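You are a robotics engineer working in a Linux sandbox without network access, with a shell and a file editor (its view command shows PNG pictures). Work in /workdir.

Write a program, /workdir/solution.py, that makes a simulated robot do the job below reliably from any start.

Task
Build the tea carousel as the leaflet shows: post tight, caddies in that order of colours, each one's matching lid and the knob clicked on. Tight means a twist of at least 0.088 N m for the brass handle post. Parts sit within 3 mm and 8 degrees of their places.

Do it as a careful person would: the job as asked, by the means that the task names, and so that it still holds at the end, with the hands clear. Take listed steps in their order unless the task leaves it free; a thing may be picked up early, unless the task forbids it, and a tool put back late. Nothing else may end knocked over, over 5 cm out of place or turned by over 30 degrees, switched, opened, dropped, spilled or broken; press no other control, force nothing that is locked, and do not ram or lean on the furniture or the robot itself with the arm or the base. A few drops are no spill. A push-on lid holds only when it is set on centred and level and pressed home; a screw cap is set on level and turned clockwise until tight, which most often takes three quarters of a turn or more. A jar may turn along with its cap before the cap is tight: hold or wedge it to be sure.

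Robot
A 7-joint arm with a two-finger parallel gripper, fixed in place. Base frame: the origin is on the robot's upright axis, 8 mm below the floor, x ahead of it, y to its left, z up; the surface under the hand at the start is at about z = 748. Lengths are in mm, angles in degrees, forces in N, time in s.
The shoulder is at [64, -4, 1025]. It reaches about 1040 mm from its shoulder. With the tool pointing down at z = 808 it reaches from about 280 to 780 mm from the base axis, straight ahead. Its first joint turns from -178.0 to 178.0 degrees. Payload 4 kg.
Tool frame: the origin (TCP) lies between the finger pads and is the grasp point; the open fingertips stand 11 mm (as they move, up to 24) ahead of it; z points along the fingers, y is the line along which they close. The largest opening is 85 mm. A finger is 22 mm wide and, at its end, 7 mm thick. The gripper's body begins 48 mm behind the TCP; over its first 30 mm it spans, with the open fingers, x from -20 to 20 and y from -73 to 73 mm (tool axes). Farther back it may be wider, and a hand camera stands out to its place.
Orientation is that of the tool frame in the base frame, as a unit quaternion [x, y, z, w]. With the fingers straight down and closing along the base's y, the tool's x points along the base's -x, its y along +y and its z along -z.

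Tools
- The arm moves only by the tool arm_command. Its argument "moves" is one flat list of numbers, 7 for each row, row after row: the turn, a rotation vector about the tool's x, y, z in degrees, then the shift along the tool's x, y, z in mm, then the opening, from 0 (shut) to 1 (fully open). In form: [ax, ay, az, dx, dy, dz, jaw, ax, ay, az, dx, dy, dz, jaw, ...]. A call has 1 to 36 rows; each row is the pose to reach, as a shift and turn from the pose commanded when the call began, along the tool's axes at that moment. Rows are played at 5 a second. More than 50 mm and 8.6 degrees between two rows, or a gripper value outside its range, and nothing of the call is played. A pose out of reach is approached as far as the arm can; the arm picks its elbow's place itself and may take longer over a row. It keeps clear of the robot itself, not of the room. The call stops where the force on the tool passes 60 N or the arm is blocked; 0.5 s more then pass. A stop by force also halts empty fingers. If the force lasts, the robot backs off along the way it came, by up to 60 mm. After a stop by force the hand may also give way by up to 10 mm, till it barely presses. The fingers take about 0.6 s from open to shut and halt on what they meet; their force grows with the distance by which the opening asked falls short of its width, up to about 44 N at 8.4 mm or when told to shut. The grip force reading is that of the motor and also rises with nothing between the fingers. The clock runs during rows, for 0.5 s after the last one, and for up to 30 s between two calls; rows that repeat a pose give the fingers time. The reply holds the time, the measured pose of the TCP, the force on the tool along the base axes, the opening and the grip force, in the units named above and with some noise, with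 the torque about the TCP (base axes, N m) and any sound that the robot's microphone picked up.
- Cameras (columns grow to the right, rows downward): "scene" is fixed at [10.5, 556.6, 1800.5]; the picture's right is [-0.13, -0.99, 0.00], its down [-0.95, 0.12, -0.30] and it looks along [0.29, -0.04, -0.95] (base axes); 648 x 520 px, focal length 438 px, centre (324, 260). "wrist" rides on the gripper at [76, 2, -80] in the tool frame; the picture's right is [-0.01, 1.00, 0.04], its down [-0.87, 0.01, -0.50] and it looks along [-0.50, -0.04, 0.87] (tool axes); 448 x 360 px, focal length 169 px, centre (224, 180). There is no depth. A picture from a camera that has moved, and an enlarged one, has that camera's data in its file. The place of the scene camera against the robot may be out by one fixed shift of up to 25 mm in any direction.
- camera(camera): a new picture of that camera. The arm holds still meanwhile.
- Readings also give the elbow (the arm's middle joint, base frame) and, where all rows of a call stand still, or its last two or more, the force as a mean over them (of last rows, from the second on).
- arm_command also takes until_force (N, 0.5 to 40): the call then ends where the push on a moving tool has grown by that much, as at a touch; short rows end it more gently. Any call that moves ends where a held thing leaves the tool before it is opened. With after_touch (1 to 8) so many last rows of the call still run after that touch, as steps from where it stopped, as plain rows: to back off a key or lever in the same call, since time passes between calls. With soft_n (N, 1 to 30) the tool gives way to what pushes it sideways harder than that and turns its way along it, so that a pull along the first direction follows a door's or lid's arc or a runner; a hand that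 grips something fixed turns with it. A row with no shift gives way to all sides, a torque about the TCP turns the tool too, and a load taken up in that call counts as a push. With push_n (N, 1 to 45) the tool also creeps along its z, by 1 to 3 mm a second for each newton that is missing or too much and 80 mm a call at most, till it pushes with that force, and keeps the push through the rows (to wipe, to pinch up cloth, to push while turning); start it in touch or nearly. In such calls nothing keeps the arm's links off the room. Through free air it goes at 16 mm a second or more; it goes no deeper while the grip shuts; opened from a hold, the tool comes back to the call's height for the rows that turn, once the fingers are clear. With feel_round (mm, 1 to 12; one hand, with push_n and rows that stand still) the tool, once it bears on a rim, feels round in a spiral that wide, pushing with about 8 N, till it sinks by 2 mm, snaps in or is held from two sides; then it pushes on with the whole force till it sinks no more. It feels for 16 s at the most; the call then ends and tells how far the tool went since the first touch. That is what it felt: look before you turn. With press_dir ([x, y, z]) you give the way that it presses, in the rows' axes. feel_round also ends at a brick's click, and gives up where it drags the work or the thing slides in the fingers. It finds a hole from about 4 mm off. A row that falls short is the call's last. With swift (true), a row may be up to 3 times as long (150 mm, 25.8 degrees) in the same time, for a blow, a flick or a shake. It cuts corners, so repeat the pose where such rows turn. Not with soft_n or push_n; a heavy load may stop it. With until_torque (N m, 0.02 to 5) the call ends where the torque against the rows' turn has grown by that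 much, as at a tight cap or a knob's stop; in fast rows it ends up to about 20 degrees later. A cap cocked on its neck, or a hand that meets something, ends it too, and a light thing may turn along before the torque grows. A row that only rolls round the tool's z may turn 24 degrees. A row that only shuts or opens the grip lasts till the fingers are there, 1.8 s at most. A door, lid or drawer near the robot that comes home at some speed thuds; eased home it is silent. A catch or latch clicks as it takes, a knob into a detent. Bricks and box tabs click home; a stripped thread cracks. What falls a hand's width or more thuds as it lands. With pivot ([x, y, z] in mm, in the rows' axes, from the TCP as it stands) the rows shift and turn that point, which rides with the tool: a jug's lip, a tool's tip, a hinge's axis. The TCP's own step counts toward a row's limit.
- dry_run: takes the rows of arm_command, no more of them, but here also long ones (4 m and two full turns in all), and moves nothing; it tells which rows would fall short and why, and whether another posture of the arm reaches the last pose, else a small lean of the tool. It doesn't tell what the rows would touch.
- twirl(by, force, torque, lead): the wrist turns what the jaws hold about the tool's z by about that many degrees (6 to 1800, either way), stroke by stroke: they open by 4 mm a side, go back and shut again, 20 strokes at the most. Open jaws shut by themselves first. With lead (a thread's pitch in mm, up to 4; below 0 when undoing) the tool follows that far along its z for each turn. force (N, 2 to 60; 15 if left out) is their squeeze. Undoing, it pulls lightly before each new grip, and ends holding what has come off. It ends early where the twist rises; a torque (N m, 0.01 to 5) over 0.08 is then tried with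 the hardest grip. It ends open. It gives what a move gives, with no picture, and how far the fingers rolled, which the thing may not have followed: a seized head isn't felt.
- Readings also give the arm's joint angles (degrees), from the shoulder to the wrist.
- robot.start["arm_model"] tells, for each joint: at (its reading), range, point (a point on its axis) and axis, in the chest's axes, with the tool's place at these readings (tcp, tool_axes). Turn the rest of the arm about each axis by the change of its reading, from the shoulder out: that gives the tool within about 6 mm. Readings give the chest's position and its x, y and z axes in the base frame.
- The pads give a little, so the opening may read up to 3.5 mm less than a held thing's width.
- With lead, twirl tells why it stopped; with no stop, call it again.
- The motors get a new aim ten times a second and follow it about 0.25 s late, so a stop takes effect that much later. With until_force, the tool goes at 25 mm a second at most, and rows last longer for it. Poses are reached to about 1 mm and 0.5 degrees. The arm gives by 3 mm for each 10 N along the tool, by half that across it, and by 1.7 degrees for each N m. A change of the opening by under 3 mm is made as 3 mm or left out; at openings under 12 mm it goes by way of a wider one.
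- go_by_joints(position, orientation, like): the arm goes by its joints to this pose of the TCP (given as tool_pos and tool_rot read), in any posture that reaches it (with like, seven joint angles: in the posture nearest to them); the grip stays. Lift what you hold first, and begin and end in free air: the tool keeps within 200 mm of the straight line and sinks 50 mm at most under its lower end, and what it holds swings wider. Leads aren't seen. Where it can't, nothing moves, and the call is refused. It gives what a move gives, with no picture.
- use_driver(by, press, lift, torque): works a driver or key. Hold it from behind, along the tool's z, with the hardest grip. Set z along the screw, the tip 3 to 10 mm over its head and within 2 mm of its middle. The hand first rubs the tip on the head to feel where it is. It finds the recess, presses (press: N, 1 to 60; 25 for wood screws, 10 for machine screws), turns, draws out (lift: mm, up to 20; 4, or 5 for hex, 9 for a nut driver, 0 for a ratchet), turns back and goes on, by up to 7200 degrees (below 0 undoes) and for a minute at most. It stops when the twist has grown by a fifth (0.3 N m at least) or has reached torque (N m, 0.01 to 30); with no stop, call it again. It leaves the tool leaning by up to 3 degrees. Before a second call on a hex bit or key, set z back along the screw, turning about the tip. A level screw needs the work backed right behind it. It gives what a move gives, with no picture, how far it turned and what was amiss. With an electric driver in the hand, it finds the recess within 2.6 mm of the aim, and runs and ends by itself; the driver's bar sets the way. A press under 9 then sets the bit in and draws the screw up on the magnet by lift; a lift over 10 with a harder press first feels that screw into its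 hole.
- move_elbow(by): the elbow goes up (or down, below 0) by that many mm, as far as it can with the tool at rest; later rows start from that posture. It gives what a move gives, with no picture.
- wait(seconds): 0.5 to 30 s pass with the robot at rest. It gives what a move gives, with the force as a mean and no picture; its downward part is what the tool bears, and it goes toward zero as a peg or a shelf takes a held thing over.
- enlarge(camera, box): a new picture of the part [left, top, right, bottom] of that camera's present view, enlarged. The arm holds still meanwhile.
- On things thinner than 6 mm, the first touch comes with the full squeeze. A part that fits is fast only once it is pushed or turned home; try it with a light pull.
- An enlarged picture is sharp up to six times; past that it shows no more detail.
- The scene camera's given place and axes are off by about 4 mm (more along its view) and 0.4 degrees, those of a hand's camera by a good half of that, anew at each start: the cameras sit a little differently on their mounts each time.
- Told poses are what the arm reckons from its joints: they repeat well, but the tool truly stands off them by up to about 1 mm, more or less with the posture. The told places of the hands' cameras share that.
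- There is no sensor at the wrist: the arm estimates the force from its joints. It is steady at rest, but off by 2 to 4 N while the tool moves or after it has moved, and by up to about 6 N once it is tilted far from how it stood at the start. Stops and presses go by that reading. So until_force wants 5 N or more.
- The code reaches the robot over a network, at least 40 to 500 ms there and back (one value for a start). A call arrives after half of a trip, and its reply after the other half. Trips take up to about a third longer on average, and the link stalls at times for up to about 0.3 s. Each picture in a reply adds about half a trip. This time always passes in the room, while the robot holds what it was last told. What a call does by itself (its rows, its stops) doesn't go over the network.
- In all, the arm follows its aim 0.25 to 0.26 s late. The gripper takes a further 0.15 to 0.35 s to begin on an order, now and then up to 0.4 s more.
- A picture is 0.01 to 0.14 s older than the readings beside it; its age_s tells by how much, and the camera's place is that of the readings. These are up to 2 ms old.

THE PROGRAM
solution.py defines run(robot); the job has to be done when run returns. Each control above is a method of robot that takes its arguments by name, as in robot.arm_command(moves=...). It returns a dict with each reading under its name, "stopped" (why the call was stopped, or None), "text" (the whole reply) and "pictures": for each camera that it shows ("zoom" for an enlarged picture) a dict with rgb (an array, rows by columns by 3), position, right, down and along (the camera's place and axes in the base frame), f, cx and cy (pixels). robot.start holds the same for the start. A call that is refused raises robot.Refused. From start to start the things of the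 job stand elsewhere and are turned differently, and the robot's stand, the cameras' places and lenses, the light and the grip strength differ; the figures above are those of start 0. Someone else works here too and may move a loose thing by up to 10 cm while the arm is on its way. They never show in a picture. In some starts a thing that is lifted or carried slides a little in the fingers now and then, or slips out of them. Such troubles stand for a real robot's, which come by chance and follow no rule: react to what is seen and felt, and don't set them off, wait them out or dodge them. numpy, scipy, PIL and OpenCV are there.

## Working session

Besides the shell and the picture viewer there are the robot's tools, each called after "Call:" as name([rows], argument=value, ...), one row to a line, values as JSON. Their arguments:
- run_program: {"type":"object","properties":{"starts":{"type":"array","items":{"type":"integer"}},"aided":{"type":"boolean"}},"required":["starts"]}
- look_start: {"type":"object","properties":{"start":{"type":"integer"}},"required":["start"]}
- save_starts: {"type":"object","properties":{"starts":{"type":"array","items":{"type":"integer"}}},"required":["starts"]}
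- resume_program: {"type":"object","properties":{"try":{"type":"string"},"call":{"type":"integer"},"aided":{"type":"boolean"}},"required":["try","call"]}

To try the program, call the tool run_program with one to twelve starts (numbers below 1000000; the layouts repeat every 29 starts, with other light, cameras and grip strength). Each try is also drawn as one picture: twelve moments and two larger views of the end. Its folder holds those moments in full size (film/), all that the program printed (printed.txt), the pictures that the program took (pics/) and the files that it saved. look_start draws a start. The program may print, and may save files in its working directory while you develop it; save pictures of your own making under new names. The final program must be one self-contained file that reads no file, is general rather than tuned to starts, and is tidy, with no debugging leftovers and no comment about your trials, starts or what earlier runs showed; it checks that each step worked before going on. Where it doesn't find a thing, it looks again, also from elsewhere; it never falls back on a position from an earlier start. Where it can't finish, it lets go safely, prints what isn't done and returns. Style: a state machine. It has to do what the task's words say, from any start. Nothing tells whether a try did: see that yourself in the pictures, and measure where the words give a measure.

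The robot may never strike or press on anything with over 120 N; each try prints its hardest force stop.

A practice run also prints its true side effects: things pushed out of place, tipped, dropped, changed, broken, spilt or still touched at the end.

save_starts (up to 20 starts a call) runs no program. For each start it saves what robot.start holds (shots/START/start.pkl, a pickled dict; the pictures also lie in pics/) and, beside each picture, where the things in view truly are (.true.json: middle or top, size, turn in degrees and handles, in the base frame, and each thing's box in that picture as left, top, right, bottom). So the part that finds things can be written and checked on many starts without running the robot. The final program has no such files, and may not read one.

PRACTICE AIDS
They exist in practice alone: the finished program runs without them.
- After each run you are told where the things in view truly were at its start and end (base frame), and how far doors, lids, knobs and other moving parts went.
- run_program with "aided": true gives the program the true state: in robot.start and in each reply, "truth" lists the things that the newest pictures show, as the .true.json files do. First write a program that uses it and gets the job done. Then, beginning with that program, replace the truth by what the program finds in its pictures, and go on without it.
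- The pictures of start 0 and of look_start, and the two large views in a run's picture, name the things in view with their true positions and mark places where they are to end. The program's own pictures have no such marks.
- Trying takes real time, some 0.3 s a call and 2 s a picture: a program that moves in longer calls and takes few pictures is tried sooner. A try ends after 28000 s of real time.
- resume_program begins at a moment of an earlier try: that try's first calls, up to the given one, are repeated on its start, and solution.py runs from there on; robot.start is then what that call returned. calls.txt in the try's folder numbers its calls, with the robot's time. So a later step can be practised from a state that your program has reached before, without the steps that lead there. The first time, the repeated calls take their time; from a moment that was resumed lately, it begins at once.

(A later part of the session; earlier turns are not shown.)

```bash
cd /workdir && cat src/h_plan.py src/i_hand.py
```

```text
# ---------------------------------------------------------------- planning

@dataclass(frozen=True)
class Hold:
    """Where the pads take a part: at this height and diameter, so far behind their tips, on this stretch of it."""
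    height: float
    diameter: float
    depth: float
    stretch: tuple


HOLDS = {"foot": [Hold(55, 10.6, 17, (20, 72))],
         "bearing": [Hold(4, 52, 4, (0, 8))],
         "turntable": [Hold(32, 30, 11, (8, 44)), Hold(35, 30, 8, (8, 44))],
         "post": [Hold(52, 20, 17, (20, 70)), Hold(48, 20, 8, (20, 70)), Hold(36, 20, 8, (20, 70))],
         "knob": [Hold(20, 34, 10, (16, 25))],
         "caddy": [Hold(40, 44, 10, (0, 50)), Hold(45, 44, 6, (0, 50)), Hold(30, 44, 12, (0, 50))],
         "lid": [Hold(7, 46, 6, (0, 13.5))]}
HOLDS["tin"] = HOLDS["caddy"]
RELEASE_PLAY = 6.0
MOST_LEAN = 56.0
TALLEST = 60.0  # of the loose parts
CLEARANCE = 14.0


@dataclass
class Grip:
    """A pose of the tool on a part, with the width between the pads and the opening to come with."""
    tool: Pose
    width: float
    family: tuple = ()  # grips of one family differ only by a turn about the part's axis
    opening: float = FULL_OPENING

    @property
    def way_out(self):
        """Straight up, as far as the pads allow."""
        closing = self.tool.R[:, 1]
        return unit(UP - closing * closing[2])

    def tips(self):
        y, z = self.width / 2 + 7, fingertip(self.width)
        return self.tool.outward([(11 * a, y * b, z) for a in (-1, 1) for b in (-1, 1)])


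def lean_of(tool):
    return angle_between(tool.R[:, 2], -UP)


def lying_axes(part):
    """How a lying part is easiest to stand up: nearly across x, the way from the robot."""
    return [turn(compass(way + 90.0) * (95 if part.kind == "post" else 90)) @ UP for way in (115, -115)]


def side_grips(part):
    """The ways to hold the part across its axis, each with a cost for how little of it the pads get."""
    first, second = across(part.axis)
    frame = Pose(part.pose.p, np.column_stack([first, second, part.axis]))
    standing = abs(part.axis[2]) > 0.7
    upward = part.axis * np.sign(part.axis[2]) if standing else first
    underside = np.min(part.hull() @ upward)
    for hold, pitch, roll in product(HOLDS[part.kind], np.arange(-180, 180, 7.5), range(0, 360, 15)):
        R = frame.R @ turn(UP * roll) @ turn([0, pitch, 0]) @ np.diag([1.0, -1.0, -1.0])
        if -R[2, 2] < np.cos(np.radians(MOST_LEAN)) or abs(R[2, 1]) > 0.42:
            continue
        width, site = hold.diameter * part.size, part.on_axis(hold.height)
        toward_low_corner = np.clip(20 * R[:, 0] @ upward, -5, 5) * (standing and part.height < 20)
        grip = Grip(Pose(site + R @ [toward_low_corner, 0, hold.depth - fingertip(width)], R), width)
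        floor = underside if standing else site @ upward - width / 2 + 1.0
        sunk = max(0.0, floor + 1.3 - np.min(grip.tips() @ upward))
        grip.tool = grip.tool.shifted(grip.way_out * sunk / (grip.way_out @ upward))
        grip.family = hold, pitch, round(sunk)
        heights = np.arange(*hold.stretch, 0.25)[:, None] * part.size
        x, _, z = grip.tool.inward(part.pose.p + heights * part.axis).T
        contact = np.sum((np.abs(x) < 10) & (z < fingertip(width)) & (z > fingertip(width) - 36)) * 0.25 * part.size
        if contact > 2.4:
            yield 10 / contact + 3 * abs(R[2, 1]) + 3 * abs(R[:, 0] @ upward) * standing, grip


def end_grips(part):
    """The ways to hold a lying part from end to end, for when it has rolled against something."""
    if abs(part.axis[2]) < 0.25 and part.height < FULL_OPENING - 15:
        for way, lean in product((1, -1), np.arange(-52.5, 53, 7.5)):
            y, z = part.axis * way, turn(part.axis * lean) @ -across(part.axis)[0]
            tool = Pose(part.middle + z * (2 - fingertip(part.height)), np.column_stack([np.cross(y, z), y, z]))
            yield 5.0, Grip(tool, part.height, ("ends", way))


class Planner:
    """Chooses poses of the tool that the arm reaches with ease and that leave the hand room."""

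    def __init__(self, arm, eye, bench):
        self.arm, self.eye, self.bench = arm, eye, bench

    def effort(self, tool, rise=50.0):
        return max(self.arm.strain(tool), self.arm.strain(tool.raised(rise))) + (lean_of(tool) / 40) ** 2

    def landing(self, part, grip, goals, most_lean=MOST_LEAN):
        """The cost, and the goal and pose of the tool, at which the part in this grip is best let go."""
        def tip_height(goal, tool):
            return replace(grip, tool=tool).tips()[:, 2].min() - goal.lowest

        def surcharge(way):
            lowest_tool = way[1].raised(max(0, 6 - tip_height(*way)))
            return self.bench.crowding(lowest_tool, grip.width + RELEASE_PLAY, [part.name]) + 4 * self.hidden(*way)

        in_part = part.pose.inverse() @ grip.tool
        in_part = in_part.turned(-UP * azimuth(in_part.R[:, 1]), 0)
        options = []
        for (rank, goal), roll in product(enumerate(goals), range(0, 360, 15)):
            tool = goal.pose @ in_part.turned(UP * roll, 0)
            drop = max(0.0, -2.5 - tip_height(goal, tool))
            if lean_of(tool) < most_lean and abs(tool.R[2, 1]) < 0.2 and drop < 5:
                options.append((self.effort(tool) + 0.1 * rank + 3 * drop, (goal, tool)))
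        return cheapest(options, surcharge)

    def hidden(self, part, tool):
        """The share of a part that taller ones hide from the wrist camera while the tool hovers over this pose."""
        hull, eye = part.hull()[::7], self.eye.place(tool.raised(30)).p
        taller = [other for other in self.bench.around(part) if other.top[2] > part.top[2] + 20]
        return sum(other.hides(hull, eye).mean() for other in taller)

    def transfer(self, part, goals, most_lean=MOST_LEAN, failed=()):
        """The cost and the grip with which the part best gets to one of these goals; failed grips are shunned."""
        floor, aside = min(part.lowest, self.bench.level), self.bench.out_from_under(part)
        landings = {}

        def doubt(grip):
            """Whether a grip is like one that failed, or might set a finger on the edge of the board."""
            tips, closing = grip.tips(), grip.tool.R[:, 1]
            alike = sum(abs(closing @ old.tool.R[:, 1]) ** 6 for old in failed if length(grip.tool.p - old.tool.p) < 25)
            if tips[:, 2].min() > self.bench.level - BOARD_THICKNESS / 2:
                return 3 * alike
            return 3 * alike + np.ptp(self.bench.inside_board([part.middle + closing, part.middle - closing]))

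        def surcharge(grip):
            if grip.family not in landings:
                landings[grip.family] = self.landing(part, grip, goals, most_lean)[0]
            if landings[grip.family] == np.inf:
                return np.inf
            crowding, grip.opening = min((self.bench.crowding(grip.tool, grip.width + play), grip.width + play)
                                         for play in (13.0, 7.0))
            if aside.any():
                crowding += self.bench.crowding(grip.tool.shifted(aside), grip.width, [part.name])
            return crowding + landings[grip.family]

        return cheapest([(cost + self.effort(grip.tool) + doubt(grip), grip)
                         for cost, grip in (*side_grips(part), *end_grips(part))
                         if grip.tips()[:, 2].min() > floor + 0.5], surcharge)

    def stopover(self, part, goals, aim, failed):
        """The cost, grip and goals with which the part is best put down, so that it then gets on to the aim."""
        ways = [(np.inf, None, [])]
        while goals:
            cost, grip = self.transfer(part, goals, failed=failed)
            if grip is None:
                break
            goal = self.landing(part, grip, goals)[1][0]
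            self.bench.add(goal)
            onward = min(self.transfer(goal, *aim)[0], 15)
            self.bench.add(part)
            ways.append((max(cost, onward), grip, goals))
            goals = [other for other in goals if other is not goal] if onward > max(cost, 6) else []
        return min(ways, key=lambda way: way[0])

    def fingertip_on(self, point, name):
        """A pose that sets the shut fingertips on this point of the named part."""
        bearing, options = self.arm.bearing(point), []
        for heading, lean in product(range(-135, 136, 15), (0, 6, 12, 22, 32)):
            R = attitude(bearing + heading, np.cross(compass(bearing), UP) * lean)
            tips = Grip(Pose(np.zeros(3), R), 0.0).tips()
            tool = Pose(point - tips[tips[:, 2] < tips[:, 2].min() + 0.2].mean(0), R)
            rolled = length(turn_vector(self.arm.pose.R.T @ R))
            options.append((self.effort(tool, 20.0) + lean / 8 + rolled / 300, tool))
        return cheapest(options, lambda tool: self.bench.crowding(tool, 0.0, [name]))[1]

    def drag(self, part, site):
        """Poses in which the shut fingertips, pressing lightly on a part, slide it into more room near site."""
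        hull = part.hull()
        top = flat(part.middle) + UP * (hull[:, 2].max() - 3)

        def crampedness(way):
            room = sum(self.bench.gaps(hull + way * far, [part.name]).min() for far in (5, 20, 40))
            return 0.2 * length(flat(part.middle + way * 40 - site)) - room

        for way in sorted(compass(np.arange(0.0, 360.0, 30.0)), key=crampedness)[:3]:
            tool = self.fingertip_on(top + way * 0.8 * part.radius * (part.height < part.radius), part.name)
            if tool:
                return [tool, tool.shifted(way * 40)]
        return None

    def stroke(self, table, angle):
        """Poses in which the shut fingers, set low between two rings, take the turntable along by this angle."""
        centre, way, options = table.pose.p, UP * np.sign(angle), []
        notches = azimuth(table.pose.R[:, 0]) + np.arange(30.0, 360.0, 60.0)
        for notch, heading, lean in product(notches, range(0, 360, 30), (0, 20, 28)):
            out = compass(notch)
            R = attitude(notch + heading, np.cross(UP, out) * lean)
            tips = Grip(Pose(np.zeros(3), R), 0.0).tips()
            start = Pose(table.on_axis(11) + out * (77 * table.size - np.min(tips @ out)) - UP * tips[:, 2].min(), R)
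            slack = next((gone for gone in range(20)
                          if table.distance(centre + (start.p + tips - centre) @ turn(way * gone).T).min() < 0.5), 20)
            arc = [start.turned(way * gone, centre) for gone in (0, *np.linspace(slack, slack + abs(angle), 8))]
            options.append((max(self.effort(pose, 70.0) for pose in arc) + 0.3 * (heading % 180 > 0), arc))
        return cheapest(options, lambda arc: sum(self.bench.crowding(pose, 0.0, [table.name]) for pose in arc[:2])
                        + max(self.bench.crowding(pose, 0.0, self.bench.mounted) for pose in arc))[1]

    def viewpoint(self, part, shunned=()):
        """A pose from which the wrist camera has a slanting view of the part, unlike the shunned directions."""
        bearing, hull, around = self.arm.bearing(part.middle), part.hull()[::5], self.bench.around(part)
        options = []
        for heading, lean, further in product(range(-135, 136, 15), (0, 12, 24, 36), (0, 60)):
            R = attitude(bearing + heading, np.cross(compass(bearing), UP) * lean)
            sight = R @ self.eye.told.R[:, 2]
            tool = Pose(part.middle - R @ self.eye.told.p - sight * (165 + 1.3 * part.extent + further), R)
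            tool = tool.shifted(sight * max(0.0, self.bench.level + 105 - tool.p[2]) / sight[2])
            rolled = abs(heading - wrap(heading_and_lean(self.arm.pose.R)[0] - self.arm.bearing(self.arm.pose.p)))
            options.append((self.effort(tool, 20.0) + ((angle_between(sight, -UP) - 33) / 15) ** 2 + rolled / 250
                            + further / 100 + sum(2.0 * (angle_between(sight, way) < 35) for way in shunned), tool))

        def surcharge(tool):
            hidden = 1 - self.eye.foresee(tool, FULL_OPENING).shows(hull, around).mean()
            return 4 * self.bench.crowding(tool, FULL_OPENING) + 4 * hidden

        return cheapest(options, surcharge)[1]

    def route(self, goal, points, loaded):
        """Poses that lead to goal up, across and down, so that these points of the tool frame stay clear.

        They pass over any loose part, wherever it may have been moved; a load is carried no higher than it has to be.
        """
        arm, bench, way = self.arm, self.bench, [self.arm.pose]
        tallest = max([16.0] + [np.ptp(part.hull()[:, 2]) for part in bench.loose()]) if loaded else TALLEST

        def is_clear(pose):
            cloud = pose.outward(points)
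            gaps = [cloud[:, 2].min() - bench.level - min(tallest, TALLEST), bench.gaps(cloud).min()]
            return min(*gaps, bench.clutter.distance(cloud).min() if bench.clutter else np.inf) > CLEARANCE

        for z in np.arange(min(arm.pose.p[2], goal.p[2]), max(bench.level + 340, goal.p[2] + 1), 7.0):
            a, b = (arm.within_reach(pose.at_height(max(z, pose.p[2]))) for pose in (way[-1], goal))
            level = [a, *arm.between(a, b.at_height(a.p[2]), 22.0, 12.0)] if loaded else []
            level = list(takewhile(lambda pose: is_clear(pose) and arm.strain(pose) < np.inf, level))
            if len(level) > 4:
                way += [a, level[-2]]
                a = way[-1]
            for stations in (self.direct_way(a, b), *(self.ways_round(a, b) if loaded else ())):
                path = [a] + [pose for leg in zip(stations, stations[1:]) for pose in arm.between(*leg, 22.0, 12.0)]
                if all(map(is_clear, path)):
                    return [*way[1:], *stations, goal]
        raise Setback("there is no clear way for the hand")

    def direct_way(self, a, b):
        """From a to b, by way of an upright pose where the wrist could not follow the straight line."""
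        line = self.arm.between(a, b)
        if not any(self.arm.strain(pose) == np.inf and self.arm.joints(pose)[3] > 20 for pose in line):
            return [a, b]
        halfway = line[len(line) // 2]
        return [a, self.arm.within_reach(Pose(halfway.p, attitude(heading_and_lean(halfway.R)[0]))), b]

    def ways_round(self, a, b):
        """From a to b with a bend to one side or the other, where the arm can follow that."""
        for side in (55, -55):
            bend = b.shifted(turn(UP * side) @ flat(a.p - b.p) * 0.6)
            if max(map(self.arm.strain, self.arm.between(a, bend) + self.arm.between(bend, b))) < 2:
                yield [a, bend, b]


# ---------------------------------------------------------------- what the hand does

TOUCH = 7.0
ARM_GIVE = 0.6  # mm for each N along the tool
HARDEST_PRESS = 53.0
TIGHT = 0.088


class Hand:
    """Grips, carries, sets, presses and twists, and keeps track of what it holds."""

    def __init__(self, arm, planner, bench):
        self.arm, self.planner, self.bench = arm, planner, bench
        self.load = None  # the held part, posed in the tool frame
        self.load_width = 0.0
        self.origin = None  # the held part as it lay

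    @property
    def held(self):
        return self.load.at(self.arm.pose @ self.load.pose)

    @held.setter
    def held(self, part):
        self.load = part.at(self.arm.pose.inverse() @ part.pose)

    @property
    def grip(self):
        return Grip(self.arm.pose, self.load_width)

    @property
    def has_hold(self):
        return self.load is not None and self.arm.width > 4.0

    def travel(self, goal, opening=None, **options):
        """Goes to goal on a clear way, more slowly with a load."""
        widths = [self.arm.width] if opening is None else np.linspace(self.arm.width, min(opening, FULL_OPENING), 3)
        points = np.vstack([hand_points(round(width)) for width in widths])
        if self.load:
            points, options["shift"] = np.vstack([points, self.load.hull()]), ROW_SHIFT / 2
        self.arm.go(*self.planner.route(goal, points, bool(self.load)), opening=opening, **options)

    def check_hold(self):
        if self.load and not self.has_hold:
            raise Setback(f"the {self.load.name} slipped out of the fingers")

    def feel_down(self, goal, speed=2.5):
        """Moves to goal or to a touch that is felt twice; gives how far above goal it ended."""
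        for _ in range(5):
            before = self.arm.pose.p
            stopped = self.arm.move(goal, shift=speed, until_force=TOUCH)
            self.check_hold()
            if not stopped or length(self.arm.pose.p - before) < 1.0:
                break
        return self.arm.pose.p[2] - goal.p[2]

    def line_up(self, goal):
        """Comes down to goal in short steps, each of which takes out what is left of the joints' play."""
        for height in (7.0, 4.5, 2.0, 0.0):
            self.arm.go(goal.raised(height))
            if length(flat(self.arm.pose.p - goal.p)) < 0.2:
                break

    def close_on(self, grip, name):
        """Comes down round a part and shuts the fingers on it."""
        if not self.arm.is_at(grip.tool, 3.0) and self.feel_down(grip.tool, 4.8) > 1.5:
            raise Setback(f"the fingers met something beside the {name}")
        if not self.arm.is_at(grip.tool, 0.4):
            self.arm.move(grip.tool)
        self.arm.set_jaw(0)
        if abs(self.arm.width - grip.width) > 4.0:
            raise Setback(f"the fingers did not get hold of the {name}")

    def take(self, part, grip):
        self.close_on(grip, part.name)
        self.held, self.load_width, self.origin = part, self.arm.width, part
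        del self.bench.parts[part.name]

    def lift(self):
        """Lifts the held part clear; one that is too heavy for the outstretched arm is brought nearer step by step."""
        arm, aside = self.arm, self.bench.out_from_under(self.held)
        if aside.any():
            arm.go(arm.pose.raised(2).shifted(aside), shift=6)
        goal = arm.pose.raised(25)
        for _ in range(5):
            if "left the tool" in (arm.move(goal, shift=10) or ""):
                raise Setback(f"the {self.load.name} slipped out of the fingers")
            if arm.is_at(goal, 3.0):
                return
            steps = compass(arm.bearing(goal.p) + np.array([180, 155, 205, 130, 230])) * 15
            goal = goal.shifted(max(steps, key=lambda step: min(self.bench.gaps(self.held.hull() + step).min(), 6)))
        raise Setback(f"the {self.load.name} cannot be lifted")

    def tool_for(self, place, like):
        """The pose of the tool, turned much like that one, which has the held part in this place."""
        R = turn(swing(like.R @ self.load.axis, place.axis)) @ like.R
        return Pose(place.pose.p - R @ self.load.pose.p, R)

    def slide_on(self, seat, joint):
        """Lowers the held part into its seat, and feels for the opening where it meets a rim."""
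        arm, home = self.arm, self.tool_for(seat, self.arm.pose)
        entry, rest = joint.entry * seat.size, joint.proud * seat.size
        self.line_up(home.raised(entry + 2.5))
        for _ in range(4):
            self.feel_down(home.raised(rest - 4), 2.5 if entry < 20 else 4.0)
            if arm.pose.p[2] - home.p[2] < min((entry + rest) / 2, 9.0):
                return
            if length(flat(self.held.pose.p - seat.pose.p)) > 7:
                break
            arm.stay(6, push_n=9, feel_round=3, press_dir=[float(v) for v in -arm.pose.R[2]])
            home = home.shifted(flat(arm.pose.p - home.p))
            arm.move(arm.pose.raised(9 * ARM_GIVE))
        raise Setback(f"the {seat.name} does not go on")

    def let_go(self):
        """Opens a little and draws the fingers off the part."""
        part, self.load = self.held, None
        self.bench.add(part)
        self.draw_off(part.hull()[:, 2].max())

    def draw_off(self, top):
        self.arm.set_jaw(self.arm.width + RELEASE_PLAY)
        grip = Grip(self.arm.pose, self.arm.width)
        rise = max(top + 12 - grip.tips()[:, 2].min(), 12.0)
        self.arm.move(self.arm.within_reach(grip.tool.shifted(grip.way_out * rise)), shift=12)

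    def press_home(self, part):
        """Presses the part's top with the shut fingers, harder and harder, till it clicks."""
        arm, tool = self.arm, self.planner.fingertip_on(part.top, part.name)
        if tool is None:
            raise Setback(f"the {part.name} is out of reach")
        self.travel(tool.raised(20), opening=0.0)
        arm.set_jaw(0)
        idle, arm.clicked = arm.force[2], False
        self.feel_down(tool.raised(-5))
        aim = 0.0
        while not arm.clicked and arm.force[2] - idle < HARDEST_PRESS and arm.pose.p[2] > tool.p[2] - 10 and aim < 60:
            step = 3.0 if arm.force[2] - idle < 38 else 1.5
            aim += step
            if arm.move(arm.pose.raised(-step)):
                break
        arm.move(arm.pose.raised(aim + 4), shift=6)
        arm.go(tool.raised(20))

    def screw_stroke(self, post):
        """Takes the post from above and turns it clockwise as far as the wrist goes."""
        self.grip_post(post, 135)
        self.arm.roll_by(min(self.arm.roll + 160, 290), advance=0.6)
        self.arm.set_jaw(self.arm.width + 10)

    def tighten(self, post):
        """Twists the post, pressing the foot onto the board till it holds against that; gives the hardest twist."""
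        arm = self.arm

        def mean_twist():
            readings = []
            for _ in range(10):
                arm.roll_by(3.5)
                readings.append(arm.twist)
            return np.mean(readings)

        self.grip_post(post, 70)
        arm.set_jaw(arm.width + 10)
        idle, twist = mean_twist(), 0.0
        arm.set_jaw(0)
        for push in (2, 12, 22):
            arm.stay(6, push_n=push)
            twist = max(twist, float(mean_twist() - idle))
            if twist > 3 * TIGHT:
                break
        arm.move(arm.pose.raised(push * ARM_GIVE))
        arm.set_jaw(arm.width + 10)
        return twist

    def grip_post(self, post, heading):
        hold = HOLDS["post"][0]
        width = hold.diameter * post.size
        tool = Pose(post.on_axis(hold.height) + UP * (fingertip(width) - hold.depth),
                    attitude(self.arm.bearing(post.pose.p) + heading))
        if length(tool.p - self.arm.pose.p) > 5:
            self.travel(self.arm.within_reach(tool.raised(65)), opening=width + 14)
            self.arm.go(tool.raised(50))
        else:
            self.arm.roll_by(np.clip(self.arm.joints(self.arm.pose)[6] - heading, self.arm.roll - 165, 300))
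        self.close_on(Grip(Pose(tool.p, attitude(heading_and_lean(self.arm.pose.R)[0])), width), "post")

    def sweep(self, poses):
        """Sets the shut fingers down at the first of these poses, follows them, and rises again."""
        arm = self.arm
        self.travel(arm.within_reach(poses[0].raised(70)), opening=0.0)
        arm.set_jaw(0)
        if self.feel_down(poses[0], 4.8) > 6:
            raise Setback("the fingers met something on the way down")
        arm.move(*poses, shift=6, spin=4, until_force=14)
        arm.move(arm.within_reach(arm.pose.raised(70)), shift=20)
```

```bash
cd /workdir && cat src/j_look.py
```

```text
# ---------------------------------------------------------------- looking round

USUAL, SURE, LIKELY, CREDIBLE = 0.63, 0.5, 0.43, 0.3  # qualities of a close fit
TILTS = {"foot": [0], "turntable": [0], "bearing": [0, 16, 42], "post": [95, 84, 105, 0], "knob": [0, 18, 90, 180, 42],
         "caddy": [0, 18, 90, 42, 65, 180], "lid": [0, 17, 180, 90, 42], "tin": [0, 18, 90, 42, 65]}
LOOKALIKES = ("caddy", "tin", "lid", "bearing", "knob")
NEAREST = 285.0  # from the shoulder's axis; nearer than that is the robot's own stand
SIZES = np.arange(0.82, 1.21, 0.02)


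def evidence(part):
    """The length of the edges that a picture bears out, less what chance would give."""
    return (part.quality - 0.25) * part.outline_seen


def try_fit(part, view, others, shift, lean, spin=0.0, more_views=()):
    """Like fit, but a part that is out of sight comes back with no quality."""
    try:
        return fit(part, [view, *more_views], shift, lean, spin, others)
    except Setback:
        return replace(part, quality=0.0, outline_seen=1e4)


def marble_white(foot, view):
    return np.percentile(sample(view.rgb, view.project(foot.skin(view))), 65, axis=0)


class Lookout:
    """Finds things roughly in the scene camera's picture and closely with the wrist camera."""

    # For measuring the kit: heading, lean sideways, distance, and how far off the picture's middle the foot is seen.
    ROUND = ((90, 0, 360, 0.45), (90, 30, 240, 0.15), (0, 15, 420, 0), (0, 0, 190, 0), (-90, 0, 360, -0.45),
             (-90, 30, 240, -0.15))

    def __init__(self, hand, eye):
        self.hand, self.eye, self.arm, self.bench, self.planner = hand, eye, hand.arm, hand.bench, hand.planner
        self.scene = View.of(self.arm.robot.start["pictures"]["scene"])
        self.scene_error, self.scene_white = np.zeros(3), None
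        self.middle = self.scene.ground(self.scene.centre, self.bench.level)
        self.size = 1.0

    def overview(self):
        """Swings the arm aside, takes a fine picture with the scene camera, and swings back."""
        arm, robot, ahead = self.arm, self.arm.robot, self.arm.bearing(self.middle)

        def folded(bearing):
            return Pose(flat(arm.shoulder) + compass(bearing) * 285 + UP * (self.bench.level + 345),
                        attitude(bearing + 90))

        aside = min(ahead - 90, ahead + 90, key=abs)
        way = np.linspace(ahead + wrap(arm.bearing(arm.pose.p) - ahead), aside, 4)
        arm.move(arm.within_reach(arm.pose.at_height(max(arm.pose.p[2], self.bench.level + 240))),
                 *map(folded, way[1:]))
        whole = robot.camera(camera="scene")["pictures"]["scene"]
        rows, columns = np.array(whole["rgb"].shape[:2]) / 3
        boxes = [[float(v) for v in (i * columns, j * rows, (i + 1) * columns, (j + 1) * rows)]
                 for j in range(3) for i in range(3)]
        tiles = [robot.enlarge(camera="scene", box=box)["pictures"]["zoom"] for box in boxes]
        arm.move(folded((aside + ahead) / 2))
        self.scene = View.of(stitch(whole, tiles, 3), self.scene_white)
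        self.scene.pose = self.scene.pose.shifted(self.scene_error)

    def look_at(self, part, margin, shunned=()):
        tool = self.planner.viewpoint(part, shunned)
        if tool is None:
            return None
        self.hand.travel(tool, FULL_OPENING, tolerance=100.0)
        return self.eye.picture(part.hull(), margin)

    def searches(self, thorough):
        """The scene camera's picture to search in; if thorough, then the wrist camera's, of carousel and bench."""
        leaflet, ahead = self.bench.leaflet, self.arm.bearing(self.middle)
        screens = [replace(leaflet, pose=leaflet.pose.shifted(leaflet.pose.R[:, 1] * 75))] if leaflet else []

        def on_bench(view, place, reach):
            search = Search(view, place, reach, screens)
            search.open &= np.linalg.norm((search.places - self.arm.shoulder)[..., :2], axis=2) > NEAREST
            return search

        middle = flat(self.middle) + UP * (self.bench.level - BOARD_THICKNESS / 2)
        yield on_bench(self.scene, middle, 560)
        if not thorough:
            return
        foot, sights = self.bench.parts.get("foot"), []
        for view in (self.look_at(foot, 50, sights) for _ in range(2) if foot):
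            if view:
                sights.append(view.pose.R[:, 2])
                for height in (42, 95) if "turntable" in self.bench.mounted else (18,):
                    yield Search(view, foot.on_axis(height), 105)
        for radius, arc in ((r, 180 * k) for r, most in ((560, 2), (390, 2), (730, 3)) for k in range(-most, most + 1)):
            place = flat(self.arm.shoulder) + compass(ahead + np.degrees(arc / radius)) * radius + UP * middle[2]
            view = self.look_at(Part("plate", Pose(place, np.eye(3)), 1.5), 25)
            if view:
                yield on_bench(view, place, 140)

    def feet(self, search, level):
        """Likely poses of the foot while its size is unknown, best first."""
        models = [Part("foot", Pose(UP * (level - search.places[0, 0, 2]), np.eye(3)), size) for size in SIZES]
        fits = [try_fit(guess, search.view, (), (2, 2, 4), 0.5)
                for guess in search.guesses(models, paints_of("foot"))[:3]]
        return sorted((foot for foot in fits if foot.quality > 0.25), key=lambda foot: -foot.quality)

    def measure_kit(self, thorough):
        """Finds the foot, and from views round it the kit's size and the errors of both cameras."""
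        self.overview()
        rough = next((foot for search in self.searches(thorough) for foot in self.feet(search, self.bench.level)), None)
        if rough is None:
            raise Setback("the foot is not in sight")
        foot, shots = rough, []
        for heading, lean, distance, off in self.ROUND:
            heading += self.arm.bearing(foot.pose.p)
            R = attitude(heading, np.cross(compass(heading), UP) * lean)
            sight = self.eye.told.p + distance * unit([-0.27, off, 1])
            self.arm.move(self.arm.within_reach(Pose(foot.on_axis(30) - R @ sight, R)), opening=FULL_OPENING)
            doubt = 25 if shots else 60
            view = self.eye.picture(foot.hull(), doubt)
            view.white = marble_white(foot, view)
            found = self.feet(Search(view, flat(foot.pose.p) + UP * self.bench.level, doubt), self.bench.level)
            if not found:
                raise Setback("the foot is not where it was seen")
            foot = found[0]
            shots.append((self.arm.pose, view, foot))
        foot, _ = self.eye.calibrate(shots)
        for tool, view, _ in shots:
            view.pose = self.eye.place(tool)
        shots = [(tool, view, fit(foot, [view], 0.7, 0.2)) for tool, view, _ in shots]
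        foot, disagreement = self.eye.calibrate(shots)
        seen = max((try_fit(foot.at(foot.pose.shifted([x, y, 0])), self.scene, (), (8, 8, 20), 0.3)
                    for x, y in product((-15, 0, 15), repeat=2)), key=evidence)
        seen = try_fit(seen, self.scene, (), (3, 3, 12), 0.3)
        if disagreement > 0.6 or (seen.quality < 0.25 and not thorough):
            raise Setback("the views of the foot disagree")
        self.eye.white = np.median([marble_white(foot, view) for _, view, _ in shots], 0)
        self.eye.gain = float(np.clip(USUAL / np.mean([fitted.quality for _, _, fitted in shots]), 1.0, 1.5))
        if seen.quality >= 0.25:
            self.scene_error, self.scene_white = foot.pose.p - seen.pose.p, marble_white(seen, self.scene)
            self.scene.pose, self.scene.white = self.scene.pose.shifted(self.scene_error), self.scene_white
        self.middle, self.size, self.bench.level = foot.pose.p, foot.size, float(foot.pose.p[2])
        self.bench.add(foot)
        self.bench.note_board(foot)

    def leaflet_views(self):
        yield self.scene
        out = compass(self.arm.bearing(self.middle))
        for sideways, height in ((0, 230), (-90, 210), (90, 210)):
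            tool = Pose(self.middle + np.cross(UP, out) * sideways + UP * height,
                        attitude(azimuth(out), np.cross(out, UP) * 35))
            self.hand.travel(tool, FULL_OPENING)
            yield self.eye.picture(self.bench.leaflet.hull() if self.bench.leaflet else self.middle + out * 250,
                                   20 if self.bench.leaflet else 300)

    def read_leaflet(self):
        for view in self.leaflet_views():
            self.bench.leaflet = self.bench.leaflet or Leaflet.find(view, self.middle - UP * BOARD_THICKNESS,
                                                                    self.arm.bearing(self.middle))
            colours = self.bench.leaflet and self.bench.leaflet.read(view)
            if colours:
                return colours
        raise Setback("the leaflet cannot be read")

    def match(self, guess, view, shift, lean):
        """The part near this guess that the view bears out best, either way up, with its colour."""
        around = self.bench.around(guess)
        starts = [guess] if guess.kind in ("foot", "turntable", "bearing") else [guess, guess.flipped()]
        lean = min(lean, 1.5) if guess.radius > 50 else lean
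        fits = [try_fit(try_fit(start, view, around, shift, lean, 4), view, around, 1, lean / 4, 1) for start in starts]
        part = max(fits, key=lambda found: evidence(found) - 25 * (found.tilt > 140))
        part, paint = painted(part, view, around)
        part.quality *= min(1.0, 0.5 + 2.5 * paint) * (part.colour in paints_of(part.kind))
        return part

    def identify(self, guess, view):
        """The part that the view shows at about the guess's place: of its kind or a like one, however it lies."""
        part = self.match(guess, view, (2.5, 2.5, 4), 7)
        if part.quality > SURE and self.bench.bears(part):
            return part
        level = max(guess.lowest, self.bench.level - BOARD_THICKNESS / 2)
        search, found = Search(view, flat(guess.middle) + UP * level, 36), [part]
        rivals = [kind for kind in LOOKALIKES if guess.kind in LOOKALIKES and self.bench.missing(kind)]
        for kind in sorted({guess.kind, *rivals}):
            for tilt in TILTS[kind]:
                models = postures(Part(kind, guess.pose, guess.size), [tilt])
                found += [self.match(other, view, (2, 2, 4), 8)
                          for other in search.guesses(models, paints_of(kind), self.bench.beside(level))[:1]]
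        return max(found, key=evidence)

    def inspect(self, guess):
        """The part that close pictures show at the place of this guess, or None; a tilted one takes two pictures."""
        views = []
        while len(views) < 3:
            view = self.look_at(guess, 32, [earlier.pose.R[:, 2] for earlier in views])
            part = view and self.identify(guess, view)
            if part is None or part.quality < CREDIBLE:
                return None
            if evidence(part) > 2 * part.extent and (part.quality > LIKELY or part.kind not in LOOKALIKES):
                if part.quality > SURE and part.tilt < 4:
                    return part
                if views and length(part.middle - guess.middle) < 7:
                    agreed = try_fit(part, view, self.bench.around(part), 2, 2, 0.5, views[-1:])
                    if agreed.quality > CREDIBLE:
                        return agreed
            views.append(view)
            guess = replace(part, colour=guess.colour)
        return part if part.quality > SURE and evidence(part) > 3 * part.extent else None

    def register(self, guess):
        """Inspects a guess and notes the part found there."""
        if not any(overlap(guess, other) for other in self.bench.loose()):
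            part = self.inspect(replace(guess, colour=""))
            if part:
                self.bench.admit(part)

    def find_moved(self):
        """Looks again at the loose parts that the scene camera no longer shows in their places."""
        self.overview()
        moved = []
        for part in self.bench.loose():
            seen = try_fit(part, self.scene, self.bench.around(part), 2, 1, 1)
            if seen.quality < 0.25 or painted(seen, self.scene, self.bench.around(part))[1] < 0.1:
                moved.append(self.bench.parts.pop(part.name))
        for part in moved:
            self.register(part)

    def find_missing(self, thorough):
        """Looks for the parts whose places are unknown: first as they mostly rest, then in other ways."""
        kinds, missing = ("turntable", "tin", "caddy", "lid", "bearing", "knob", "post", "foot"), self.bench.missing
        for search in self.searches(thorough):
            for rank, kind in product(range(len(TILTS["caddy"])), kinds):
                if missing(kind) and rank < len(TILTS[kind]):
                    models = postures(Part(kind, Pose(np.zeros(3), np.eye(3)), self.size), [TILTS[kind][rank]])
                    guesses = search.guesses(models, missing(kind), self.bench.beside(search.level))
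                    least = (0.15 if kind == "post" else 0.33) * (0.7 if thorough else 1.0)
                    for guess in guesses[:len(missing(kind)) + 1 + thorough]:
                        if missing(kind) and guess.quality > least:
                            self.register(guess)
            if not any(map(missing, kinds)):
                break
        self.bench.clutter = Clutter(self.scene, self.middle - UP * BOARD_THICKNESS,
                                     [self.bench.leaflet, *self.bench.others()])

    def refit(self, part, view, shift, lean, spin=0.0):
        """A part whose pose is about known, fitted to this view; the guess is widened once if that goes badly."""
        held = [self.hand.held] if self.hand.load and self.hand.load.name != part.name else []
        around = self.bench.around(part) + held
        found = try_fit(part, view, around, shift, lean, spin)
        if found.quality < SURE:
            wide = try_fit(part, view, around, 3 * np.array(shift), 3 * lean, 3 * spin)
            wide = try_fit(wide, view, around, shift, lean, spin)
            found = wide if wide.quality > found.quality + 0.04 else found
        if found.quality < CREDIBLE:
            raise Setback(f"the {part.name} is not where it was expected")
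        return found

    def glance(self, part, shift, lean, spin=0.0):
        """Fits a part to a picture taken from where the hand is."""
        return self.refit(part, self.eye.picture(part.hull(), 12), shift, lean, spin)

    def find_held(self, also=()):
        """Sees how the held part sits in the fingers; gives the view, which shows these other parts too."""
        hand, tool = self.hand, self.arm.pose
        hand.check_hold()
        held = hand.held
        view = self.eye.picture(np.vstack([held.hull(), held.hull() - UP * 20, *(part.hull() for part in also)]), 20)
        around = self.bench.around(held)
        if try_fit(held, view, around, 1.5, 2, 1).quality < SURE:
            pads = tool.outward([0, 0, fingertip(hand.load_width) - 6])
            starts = [held.at(held.pose.shifted(-hand.grip.way_out * slide).turned(tool.R[:, 1] * swung, pads))
                      for slide, swung in product(range(0, 36, 7), (0, -15, 15, -35, 35))]
            held = max((try_fit(start, view, around, 2.5, 6, 2) for start in starts), key=evidence)
        hand.held = self.refit(held, view, 1.5, 2, 1)
        return view

    def follow(self, carousel):
        """Brings the carousel's place and turn up to date, also where it has been pushed a good way."""
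        anchor = carousel.anchor
        if self.fit_carousel(carousel):
            return
        search = Search(self.eye.picture(anchor.hull(), 110), anchor.pose.p, 120)
        rim = Part("foot" if anchor.kind == "foot" else "plate", Pose(np.zeros(3), np.eye(3)), anchor.size)
        place = search.places.reshape(-1, 3)[search.merit(rim, search.open).argmax()]
        carousel.follow(anchor.at(Pose(place, anchor.pose.R)))
        if not self.fit_carousel(carousel):
            carousel.follow(anchor)
            raise Setback("the carousel is not where it was")

    def fit_carousel(self, carousel):
        """Fits the carousel to a close picture; tells whether that worked."""
        anchor = carousel.anchor
        view = self.look_at(anchor, 15)
        if view is None:
            return False
        fits = []
        for angle in (0, -20, 20) if anchor.kind == "turntable" else (0,):
            carousel.follow(anchor)
            carousel.spin(angle)
            for spread in (3.0, 0.7):
                carousel.follow(try_fit(carousel.anchor, view, self.bench.around(anchor), spread, 0.2, 2.5 * spread))
            fits.append(carousel.anchor)
            if carousel.anchor.quality > SURE:
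                break
        best = max(fits, key=lambda found: found.quality)
        carousel.follow(best if best.quality > CREDIBLE else anchor)
        if best.quality > CREDIBLE and carousel.riders():
            self.tell_rings_apart(carousel, view)
        return best.quality > CREDIBLE

    def tell_rings_apart(self, carousel, view):
        """The rings are alike, so only the colours on them tell by which sixth the turntable is turned."""
        merits = []
        for _ in range(6):
            merits.append(sum(likeness(view.colours(rider.skin(view, self.bench.around(rider))),
                                       [paints_of(rider.kind)[rider.colour]]).sum() for rider in carousel.riders()))
            carousel.spin(60)
        carousel.spin(60 * np.argmax(merits) * (max(merits) > 2 * merits[0] + 40))
```

```bash
cd /workdir && cat src/k_job.py
```

```text
# ---------------------------------------------------------------- the state machine

class State(Enum):
    MEASURE = auto()    # find the foot, the kit's size and the cameras' errors
    READ = auto()       # read the order of colours off the leaflet
    SURVEY = auto()     # find the parts
    SEARCH = auto()     # find the parts that have moved or are still missing
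    CHOOSE = auto()     # decide what is to be done next
    TURN = auto()       # turn the turntable till the next ring is handy
    PICK = auto()       # get hold of the part in work
    PULL = auto()       # slide a foot that stands too far off toward the robot
    LIFT = auto()       # lift the part and see how it sits in the fingers
    FREE = auto()       # make room round a part that cannot be gripped
    PUT_ASIDE = auto()  # put the held part on the board, to make room or to grip it anew
    MOUNT = auto()      # set the held part in its place
    CHECK = auto()      # see that the part sits in its place
    SCREW = auto()      # turn the post till it is tight
    PRESS = auto()      # press a lid or the knob till it clicks
    RECOVER = auto()    # after a setback: free the hand and look again
    REVIEW = auto()     # look the finished carousel over
    RETIRE = auto()     # let go and take the hand away
    REPORT = auto()
    END = auto()


MOST_TRIES = 10
MOUNTING_LEAN = 32.0
DETOUR = 2.0  # what it costs to put a part down and grip it anew
EASY_REACH = 680.0  # from the shoulder's axis, for an upright tool over the post


def is_near(part, other):
    return length(part.middle - other.middle) < 3 and angle_between(part.axis, other.axis) < 5


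class Job:
    """Each state has a method of its name, which gives the next state or raises a Setback."""

    def __init__(self, robot):
        self.robot = robot
        self.arm = Arm(robot)
        self.eye = HandCamera(self.arm)
        self.bench = Bench()
        self.planner = Planner(self.arm, self.eye, self.bench)
        self.hand = Hand(self.arm, self.planner, self.bench)
        self.lookout = Lookout(self.hand, self.eye)
        self.carousel = None
        self.site = None      # where the foot is to stand
        self.name = "foot"    # the part in work
        self.goals = []       # where it may be put aside; none if it is to be mounted
        self.done = ["foot"]
        self.tries = Counter()
        self.failed_grips = defaultdict(list)
        self.searches = Counter()  # how often each part that is missing has been searched for

    def run(self):
        state = State.MEASURE
        while state is not State.END:
            try:
                state = getattr(self, state.name.lower())()
            except Exception as setback:  # whatever went wrong, the hand has to let go safely
                print(f"Setback in {state.name} ({self.name}): {setback}")
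                self.tries[self.name] += 1
                if state is State.RETIRE:
                    state = State.REPORT
                else:
                    state = State.RECOVER if self.tries[self.name] < MOST_TRIES else State.RETIRE

    def count(self, what, most):
        self.tries[self.name, what] += 1
        if self.tries[self.name, what] > most:
            raise Setback(f"no headway with {what}")

    def measure(self):
        self.lookout.measure_kit(thorough=self.tries["foot"] > 1)
        return State.READ

    def read(self):
        self.name = "leaflet"
        self.carousel = Carousel(self.bench, self.lookout.read_leaflet())
        print("Colours, clockwise from above:", ", ".join(self.carousel.colours))
        return State.SURVEY

    def survey(self):
        self.lookout.find_missing(thorough=False)
        return State.SEARCH

    def search(self):
        self.lookout.find_moved()
        self.lookout.find_missing(thorough=bool(self.searches))
        return State.CHOOSE

    def choose(self):
        carousel = self.carousel
        self.name, self.goals = next((name for name in self.bench.kit if name not in self.done), None), []
        if self.name is None:
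            return State.REVIEW
        missing = [name for name in self.bench.kit if name not in self.bench.parts]
        self.searches = Counter({name: self.searches[name] for name in missing})
        if any(self.searches[name] < (2 if name in ("foot", self.name) else 1) for name in missing):
            self.searches.update(missing)
            return State.SEARCH
        if "foot" in missing or self.name in missing:
            return State.RETIRE
        if self.name in carousel.mounted:
            return State.CHECK
        self.site = carousel.anchor.pose.p
        if "turntable" not in carousel.mounted:
            self.make_room()
        elif kind_of(self.name) in RIDERS:
            if not carousel.riders():
                carousel.spin(60 * round(wrap(self.ring_heading() - 110) / -60))
            if self.turn_needed():
                return State.TURN
        return State.PICK

    def make_room(self):
        """Turns first to parts that the turntable would cover or that may roll off, then to a foot too far away."""
        foot = self.bench.parts["foot"]
        away = flat(foot.pose.p - self.arm.shoulder)
        if length(away) > EASY_REACH + 8 and self.name == "bearing":
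            self.site = foot.pose.p - unit(away) * (length(away) - EASY_REACH + 5)
            self.name, self.goals = "foot", [foot.at(Pose(self.site, foot.pose.R))]
        rim = SHAPES["turntable"].radius * foot.size
        for part in self.bench.others("turntable", "bearing", *self.carousel.mounted):
            covered = np.linalg.norm((part.hull() - self.site)[:, :2], axis=1).min() < rim + 6
            by_edge = part.lowest < self.bench.level - 0.7 * BOARD_THICKNESS and (part.middle - self.site) @ away < 0
            if covered or (by_edge and 60 < part.tilt < 120):
                self.name, self.goals = part.name, self.waiting_places(part)

    def waiting_places(self, part, axes=()):
        """The part on free spots of the board, as it rests or with these axes, in which x is the way from the robot."""
        places, axes = [], axes or ([UP] if part.tilt < 40 else lying_axes(part))
        for spot, axis in product(self.bench.free_spots(part, self.arm.shoulder, self.site), axes):
            axis = turn(UP * self.arm.bearing(spot)) @ axis
            places.append(part.at(Pose(spot, np.column_stack([*across(axis), axis]))).resting(axis, spot))
        return places

    def ring_heading(self):
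        """Which way the ring in work lies from the post; 0 is straight away from the robot."""
        centre = self.carousel.anchor.pose.p
        return wrap(azimuth(self.carousel.seat(self.name).pose.p - centre) - self.arm.bearing(centre))

    def turn_needed(self):
        """The least turn of the turntable that brings the ring in work within easy reach."""
        centre, seat = self.carousel.anchor.pose.p, self.carousel.seat(self.name)
        out = unit(flat(seat.pose.p - centre))
        tools = [Pose(flat(seat.pose.p) + UP * (centre[2] + 75), attitude(azimuth(out), np.cross(UP, out) * lean))
                 for lean in (0, 10)]

        def trouble(angle):
            poses = [tool.turned(UP * angle, centre) for tool in tools]
            return max(self.planner.effort(pose) + self.bench.crowding(pose, 55, self.bench.parts) for pose in poses)

        troubles = {angle: trouble(angle) for angle in range(-190, 191, 10)}
        if troubles[0] < min(troubles.values()) + 0.5:
            return 0
        return min(range(-180, 181, 10), key=lambda a: max(troubles[a - 10], troubles[a + 10]) + abs(a) / 150)

    def turn(self):
        self.count("turning", 6)
        needed = self.turn_needed()
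        for angle in (np.clip(needed, -most, most) for most in (90, 60, 30)):
            arc = self.planner.stroke(self.carousel.anchor, angle)
            if arc:
                self.hand.sweep(arc)
                self.carousel.spin(angle)
                self.lookout.follow(self.carousel)
                self.check_rings()
                return State.CHOOSE
        raise Setback("the turntable cannot be turned")

    def plan_grip(self, part):
        """A grip that gets the part to its goal or, where that is much easier, into a better posture on a free spot."""
        failed = self.failed_grips[part.name]
        if self.goals:
            return self.planner.transfer(part, self.goals, failed=failed)[1]
        aim = [self.carousel.seat(part.name)], MOUNTING_LEAN
        best, grip = self.planner.transfer(part, *aim, failed)
        detours = [] if part.kind == "turntable" else [[UP]] if part.tilt < 40 else [[UP], lying_axes(part)]
        for count, axes in enumerate(detours, 1):
            goals = self.waiting_places(part, axes)
            if best > DETOUR * count + 2:
                cost, other, useful = self.planner.stopover(part, goals, aim, failed)
                if cost + DETOUR * count < best:
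                    best, grip, self.goals = cost + DETOUR * count, other, useful
            aim = goals, MOST_LEAN
        return grip

    def pick(self):
        self.count("picking", 3 * MOST_TRIES)
        part, failed = self.bench.parts[self.name], self.failed_grips[self.name]
        grip = self.plan_grip(part)
        in_vain = max(len(failed), self.tries[self.name, "putting aside"] - 1 if self.goals else 0)
        if grip is None or in_vain >= 3 * (1 + self.tries[self.name, "making room"]):
            return State.FREE
        rise = max(part.hull()[:, 2].max() + 20, self.bench.level + 70) - grip.tips()[:, 2].min()
        self.hand.travel(self.arm.within_reach(grip.tool.shifted(grip.way_out * rise)), grip.opening)
        shift, lean = (1.2, 0.4) if part.tilt < 4 else ((1.2, 1.2, 0.2), 2)
        seen = self.lookout.glance(part, shift, lean, 1)
        self.bench.add(seen)
        if not is_near(seen, part):
            return State.CHOOSE
        grip.tool = grip.tool.turned(swing(part.axis, seen.axis), part.middle).shifted(seen.middle - part.middle)
        failed.append(grip)
        self.hand.take(seen, grip)
        failed.clear()
        return State.PULL if part.kind == "foot" else State.LIFT

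    def pull(self):
        self.arm.move(self.arm.pose.shifted(flat(self.site - self.hand.held.pose.p)).raised(1), shift=4)
        self.hand.let_go()
        self.look_again()
        return State.CHOOSE

    def lift(self):
        self.hand.lift()
        taken = self.hand.held
        self.lookout.find_held()
        if taken.middle[2] - self.hand.held.middle[2] > 6:
            raise Setback(f"the {self.name} slid in the fingers")
        return State.PUT_ASIDE if self.goals else State.MOUNT

    def free(self):
        """Turns to the part's nearest loose neighbour or, with none to be moved, drags the part into more room."""
        self.count("making room", MOST_TRIES)
        part = self.bench.parts[self.name]
        gaps = {other: other.distance(part.hull()).min() for other in self.bench.loose() if other is not part}
        for other in sorted(gaps, key=gaps.get):
            if gaps[other] < 50 and self.planner.transfer(other, self.waiting_places(other))[1]:
                self.name, self.goals = other.name, self.waiting_places(other)
                return State.PICK
        stroke = self.planner.drag(part, self.site)
        if stroke is None:
            raise Setback(f"there is no way to get at the {part.name}")
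        self.hand.sweep(stroke)
        self.bench.add(part.at(part.pose.shifted((stroke[-1].p - stroke[0].p) / 2)))
        self.look_again()
        return State.CHOOSE

    def put_aside(self):
        self.count("putting aside", 2 * MOST_TRIES)
        self.put_down(self.goals)
        self.look_again()
        return State.CHOOSE

    def put_down(self, goals):
        """Sets the held part on the bench, at the best of these goals."""
        hand = self.hand
        _, way = self.planner.landing(hand.held, hand.grip, goals)
        if way is None:
            raise Setback(f"there is no place for the {hand.load.name} as it sits in the fingers")
        goal, tool = way
        hand.travel(tool.raised(35))
        if hand.feel_down(tool.raised(-BOARD_THICKNESS - 4)) > BOARD_THICKNESS + 10:
            self.lookout.find_held()
            if hand.held.lowest > self.bench.level + 6:
                self.bench.blocked.append(goal.middle)
                raise Setback(f"something is in the way of the {goal.name}")
        hand.let_go()

    def look_again(self):
        """Renews what is known of the loose part in work."""
        if self.name in self.bench.parts and self.name not in self.carousel.mounted[1:]:
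            self.lookout.register(self.bench.parts.pop(self.name))

    def mount(self):
        hand, joint, seat = self.hand, JOINTS[kind_of(self.name)], self.carousel.seat(self.name)
        self.count("mounting", 2 * MOST_TRIES)
        _, way = self.planner.landing(hand.held, hand.grip, [seat], MOUNTING_LEAN + 8)
        if way is None:
            raise Setback(f"the {self.name} has shifted in the fingers")
        hand.travel(way[1].raised(joint.entry * seat.size + 18))
        carried = hand.held
        view = self.lookout.find_held(also=[seat])
        if not is_near(hand.held, carried):
            return State.MOUNT
        if self.name != "turntable":
            base = self.lookout.refit(self.carousel.base(self.name), view, (1.2, 1.2, 0.6), 0.3, 1.5)
            seat = self.carousel.seat(self.name, base)
        self.arm.clicked = False
        hand.slide_on(seat, joint)
        hand.let_go()
        self.carousel.mounted.append(self.name)
        return State.CHECK

    def is_seated(self, name):
        """Whether a picture from where the hand is shows the part in its place."""
        seat = self.carousel.seat(name)
        try:
            part = self.lookout.glance(seat, 1.2, 1.5, 1)
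        except Setback:
            return False
        proud = JOINTS[seat.kind].proud
        off = part.pose.p - seat.pose.p - UP * proud
        return length(flat(off)) < 3 and abs(off[2]) < 3 + proud and part.tilt < 5

    def verify(self, name):
        """Whether the part sits in its place, as seen from here or else from one of two other sides."""
        sights = []
        while not self.is_seated(name):
            if len(sights) == 2:
                return False
            self.hand.travel(self.planner.viewpoint(self.carousel.seat(name), sights) or self.arm.pose, FULL_OPENING)
            sights.append(self.eye.place(self.arm.pose).R[:, 2])
        return True

    def redo(self, name, why):
        """Counts a mounted part as loose again."""
        self.name = name
        self.carousel.mounted.remove(name)
        self.done = [other for other in self.done if other in self.carousel.mounted]
        raise Setback(f"the {name} {why}")

    def check_rings(self):
        """Sees that the caddies that have been set still stand in their rings."""
        for colour, uppermost in {rider.colour: rider for rider in self.carousel.riders()}.items():
            if uppermost.name in self.done and not self.verify(uppermost.name):
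                name = self.carousel.unite(colour) if uppermost.kind == "lid" else uppermost.name
                self.redo(name, "has left its ring")

    def check(self):
        self.lookout.follow(self.carousel)
        if not self.verify(self.name):
            self.redo(self.name, "does not sit in its place")
        if self.name == "post":
            return State.SCREW
        return State.PRESS if JOINTS[kind_of(self.name)].proud else self.tick_off()

    def tick_off(self):
        self.done.append(self.name)
        return State.CHOOSE

    def screw(self):
        """Turns the post till the foot and the turntable go along with it, and then tightens it."""
        for _ in range(9):
            self.hand.screw_stroke(self.bench.parts["post"])
            if self.turntable_went_along():
                break
        twist = self.hand.tighten(self.bench.parts["post"])
        self.hand.draw_off(self.bench.parts["post"].top[2])
        if twist < 1.5 * TIGHT:
            raise Setback(f"the post took a twist of only {twist:.2f} N m")
        print(f"The post took a twist of {twist:.2f} N m.")
        self.lookout.follow(self.carousel)
        return self.tick_off()

    def turntable_went_along(self):
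        before = self.carousel.anchor
        view, around = self.eye.picture(before.hull(), 5), self.bench.around(before)
        after = max((try_fit(before.at(before.pose.turned(UP * angle, before.pose.p)), view, around, 1.0, 0.2, 5)
                     for angle in (0, -15, -30, -45)), key=evidence)
        turned = wrap(azimuth(after.pose.R[:, 0]) - azimuth(before.pose.R[:, 0]))
        self.carousel.spin(turned)
        return abs(wrap(6 * turned)) / 6 > 5

    def press(self):
        for _ in range(2):
            if not self.arm.clicked:
                self.hand.press_home(self.bench.parts[self.name])
                self.lookout.follow(self.carousel)
        if not self.arm.clicked:
            self.redo(self.name, "did not click on")
        return self.tick_off()

    def free_hand(self):
        """Puts down what the hand holds, as it lies in the fingers, and brings the hand up."""
        hand = self.hand
        self.arm.stay(4)
        if hand.has_hold and length(flat(hand.held.middle - hand.origin.middle)) < 12:
            hand.feel_down(self.arm.pose.raised(hand.origin.lowest - hand.held.lowest - 4))
            hand.let_go()
        elif hand.has_hold:
            self.arm.move(self.arm.within_reach(self.arm.pose.raised(20)), shift=10)
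            self.put_down(self.waiting_places(hand.held, [UP, *lying_axes(hand.held), -UP]))
        else:
            if hand.load:
                self.bench.add(hand.held.resting(hand.held.axis, flat(hand.held.middle) + UP * self.bench.level))
            hand.load = None
            hand.draw_off(max(self.arm.pose.p[2], self.bench.level + 70))

    def recover(self):
        self.free_hand()
        if self.carousel is None:
            return State.READ if self.bench.parts else State.MEASURE
        self.look_again()
        if "foot" in self.bench.parts:
            self.lookout.follow(self.carousel)
            self.check_rings()
        return State.SEARCH

    def review(self):
        self.name = "carousel"
        self.lookout.follow(self.carousel)
        self.check_rings()
        return State.RETIRE

    def retire(self):
        arm, hand = self.arm, self.hand
        try:
            self.free_hand()
        except (Setback, self.robot.Refused):
            arm.move(arm.pose.at_height(self.bench.level), shift=4, until_force=TOUCH)
            hand.draw_off(arm.pose.p[2] + 40)
        arm.move(arm.within_reach(arm.pose.at_height(max(arm.pose.p[2], self.bench.level + 300))))
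        return State.REPORT

    def report(self):
        steps = self.bench.kit if self.carousel else ["the whole carousel"]
        undone = [name for name in steps if name not in self.done]
        print("Not done: " + ", ".join(undone) if undone else "The carousel is built.")
        return State.END


def run(robot):
    Job(robot).run()
```

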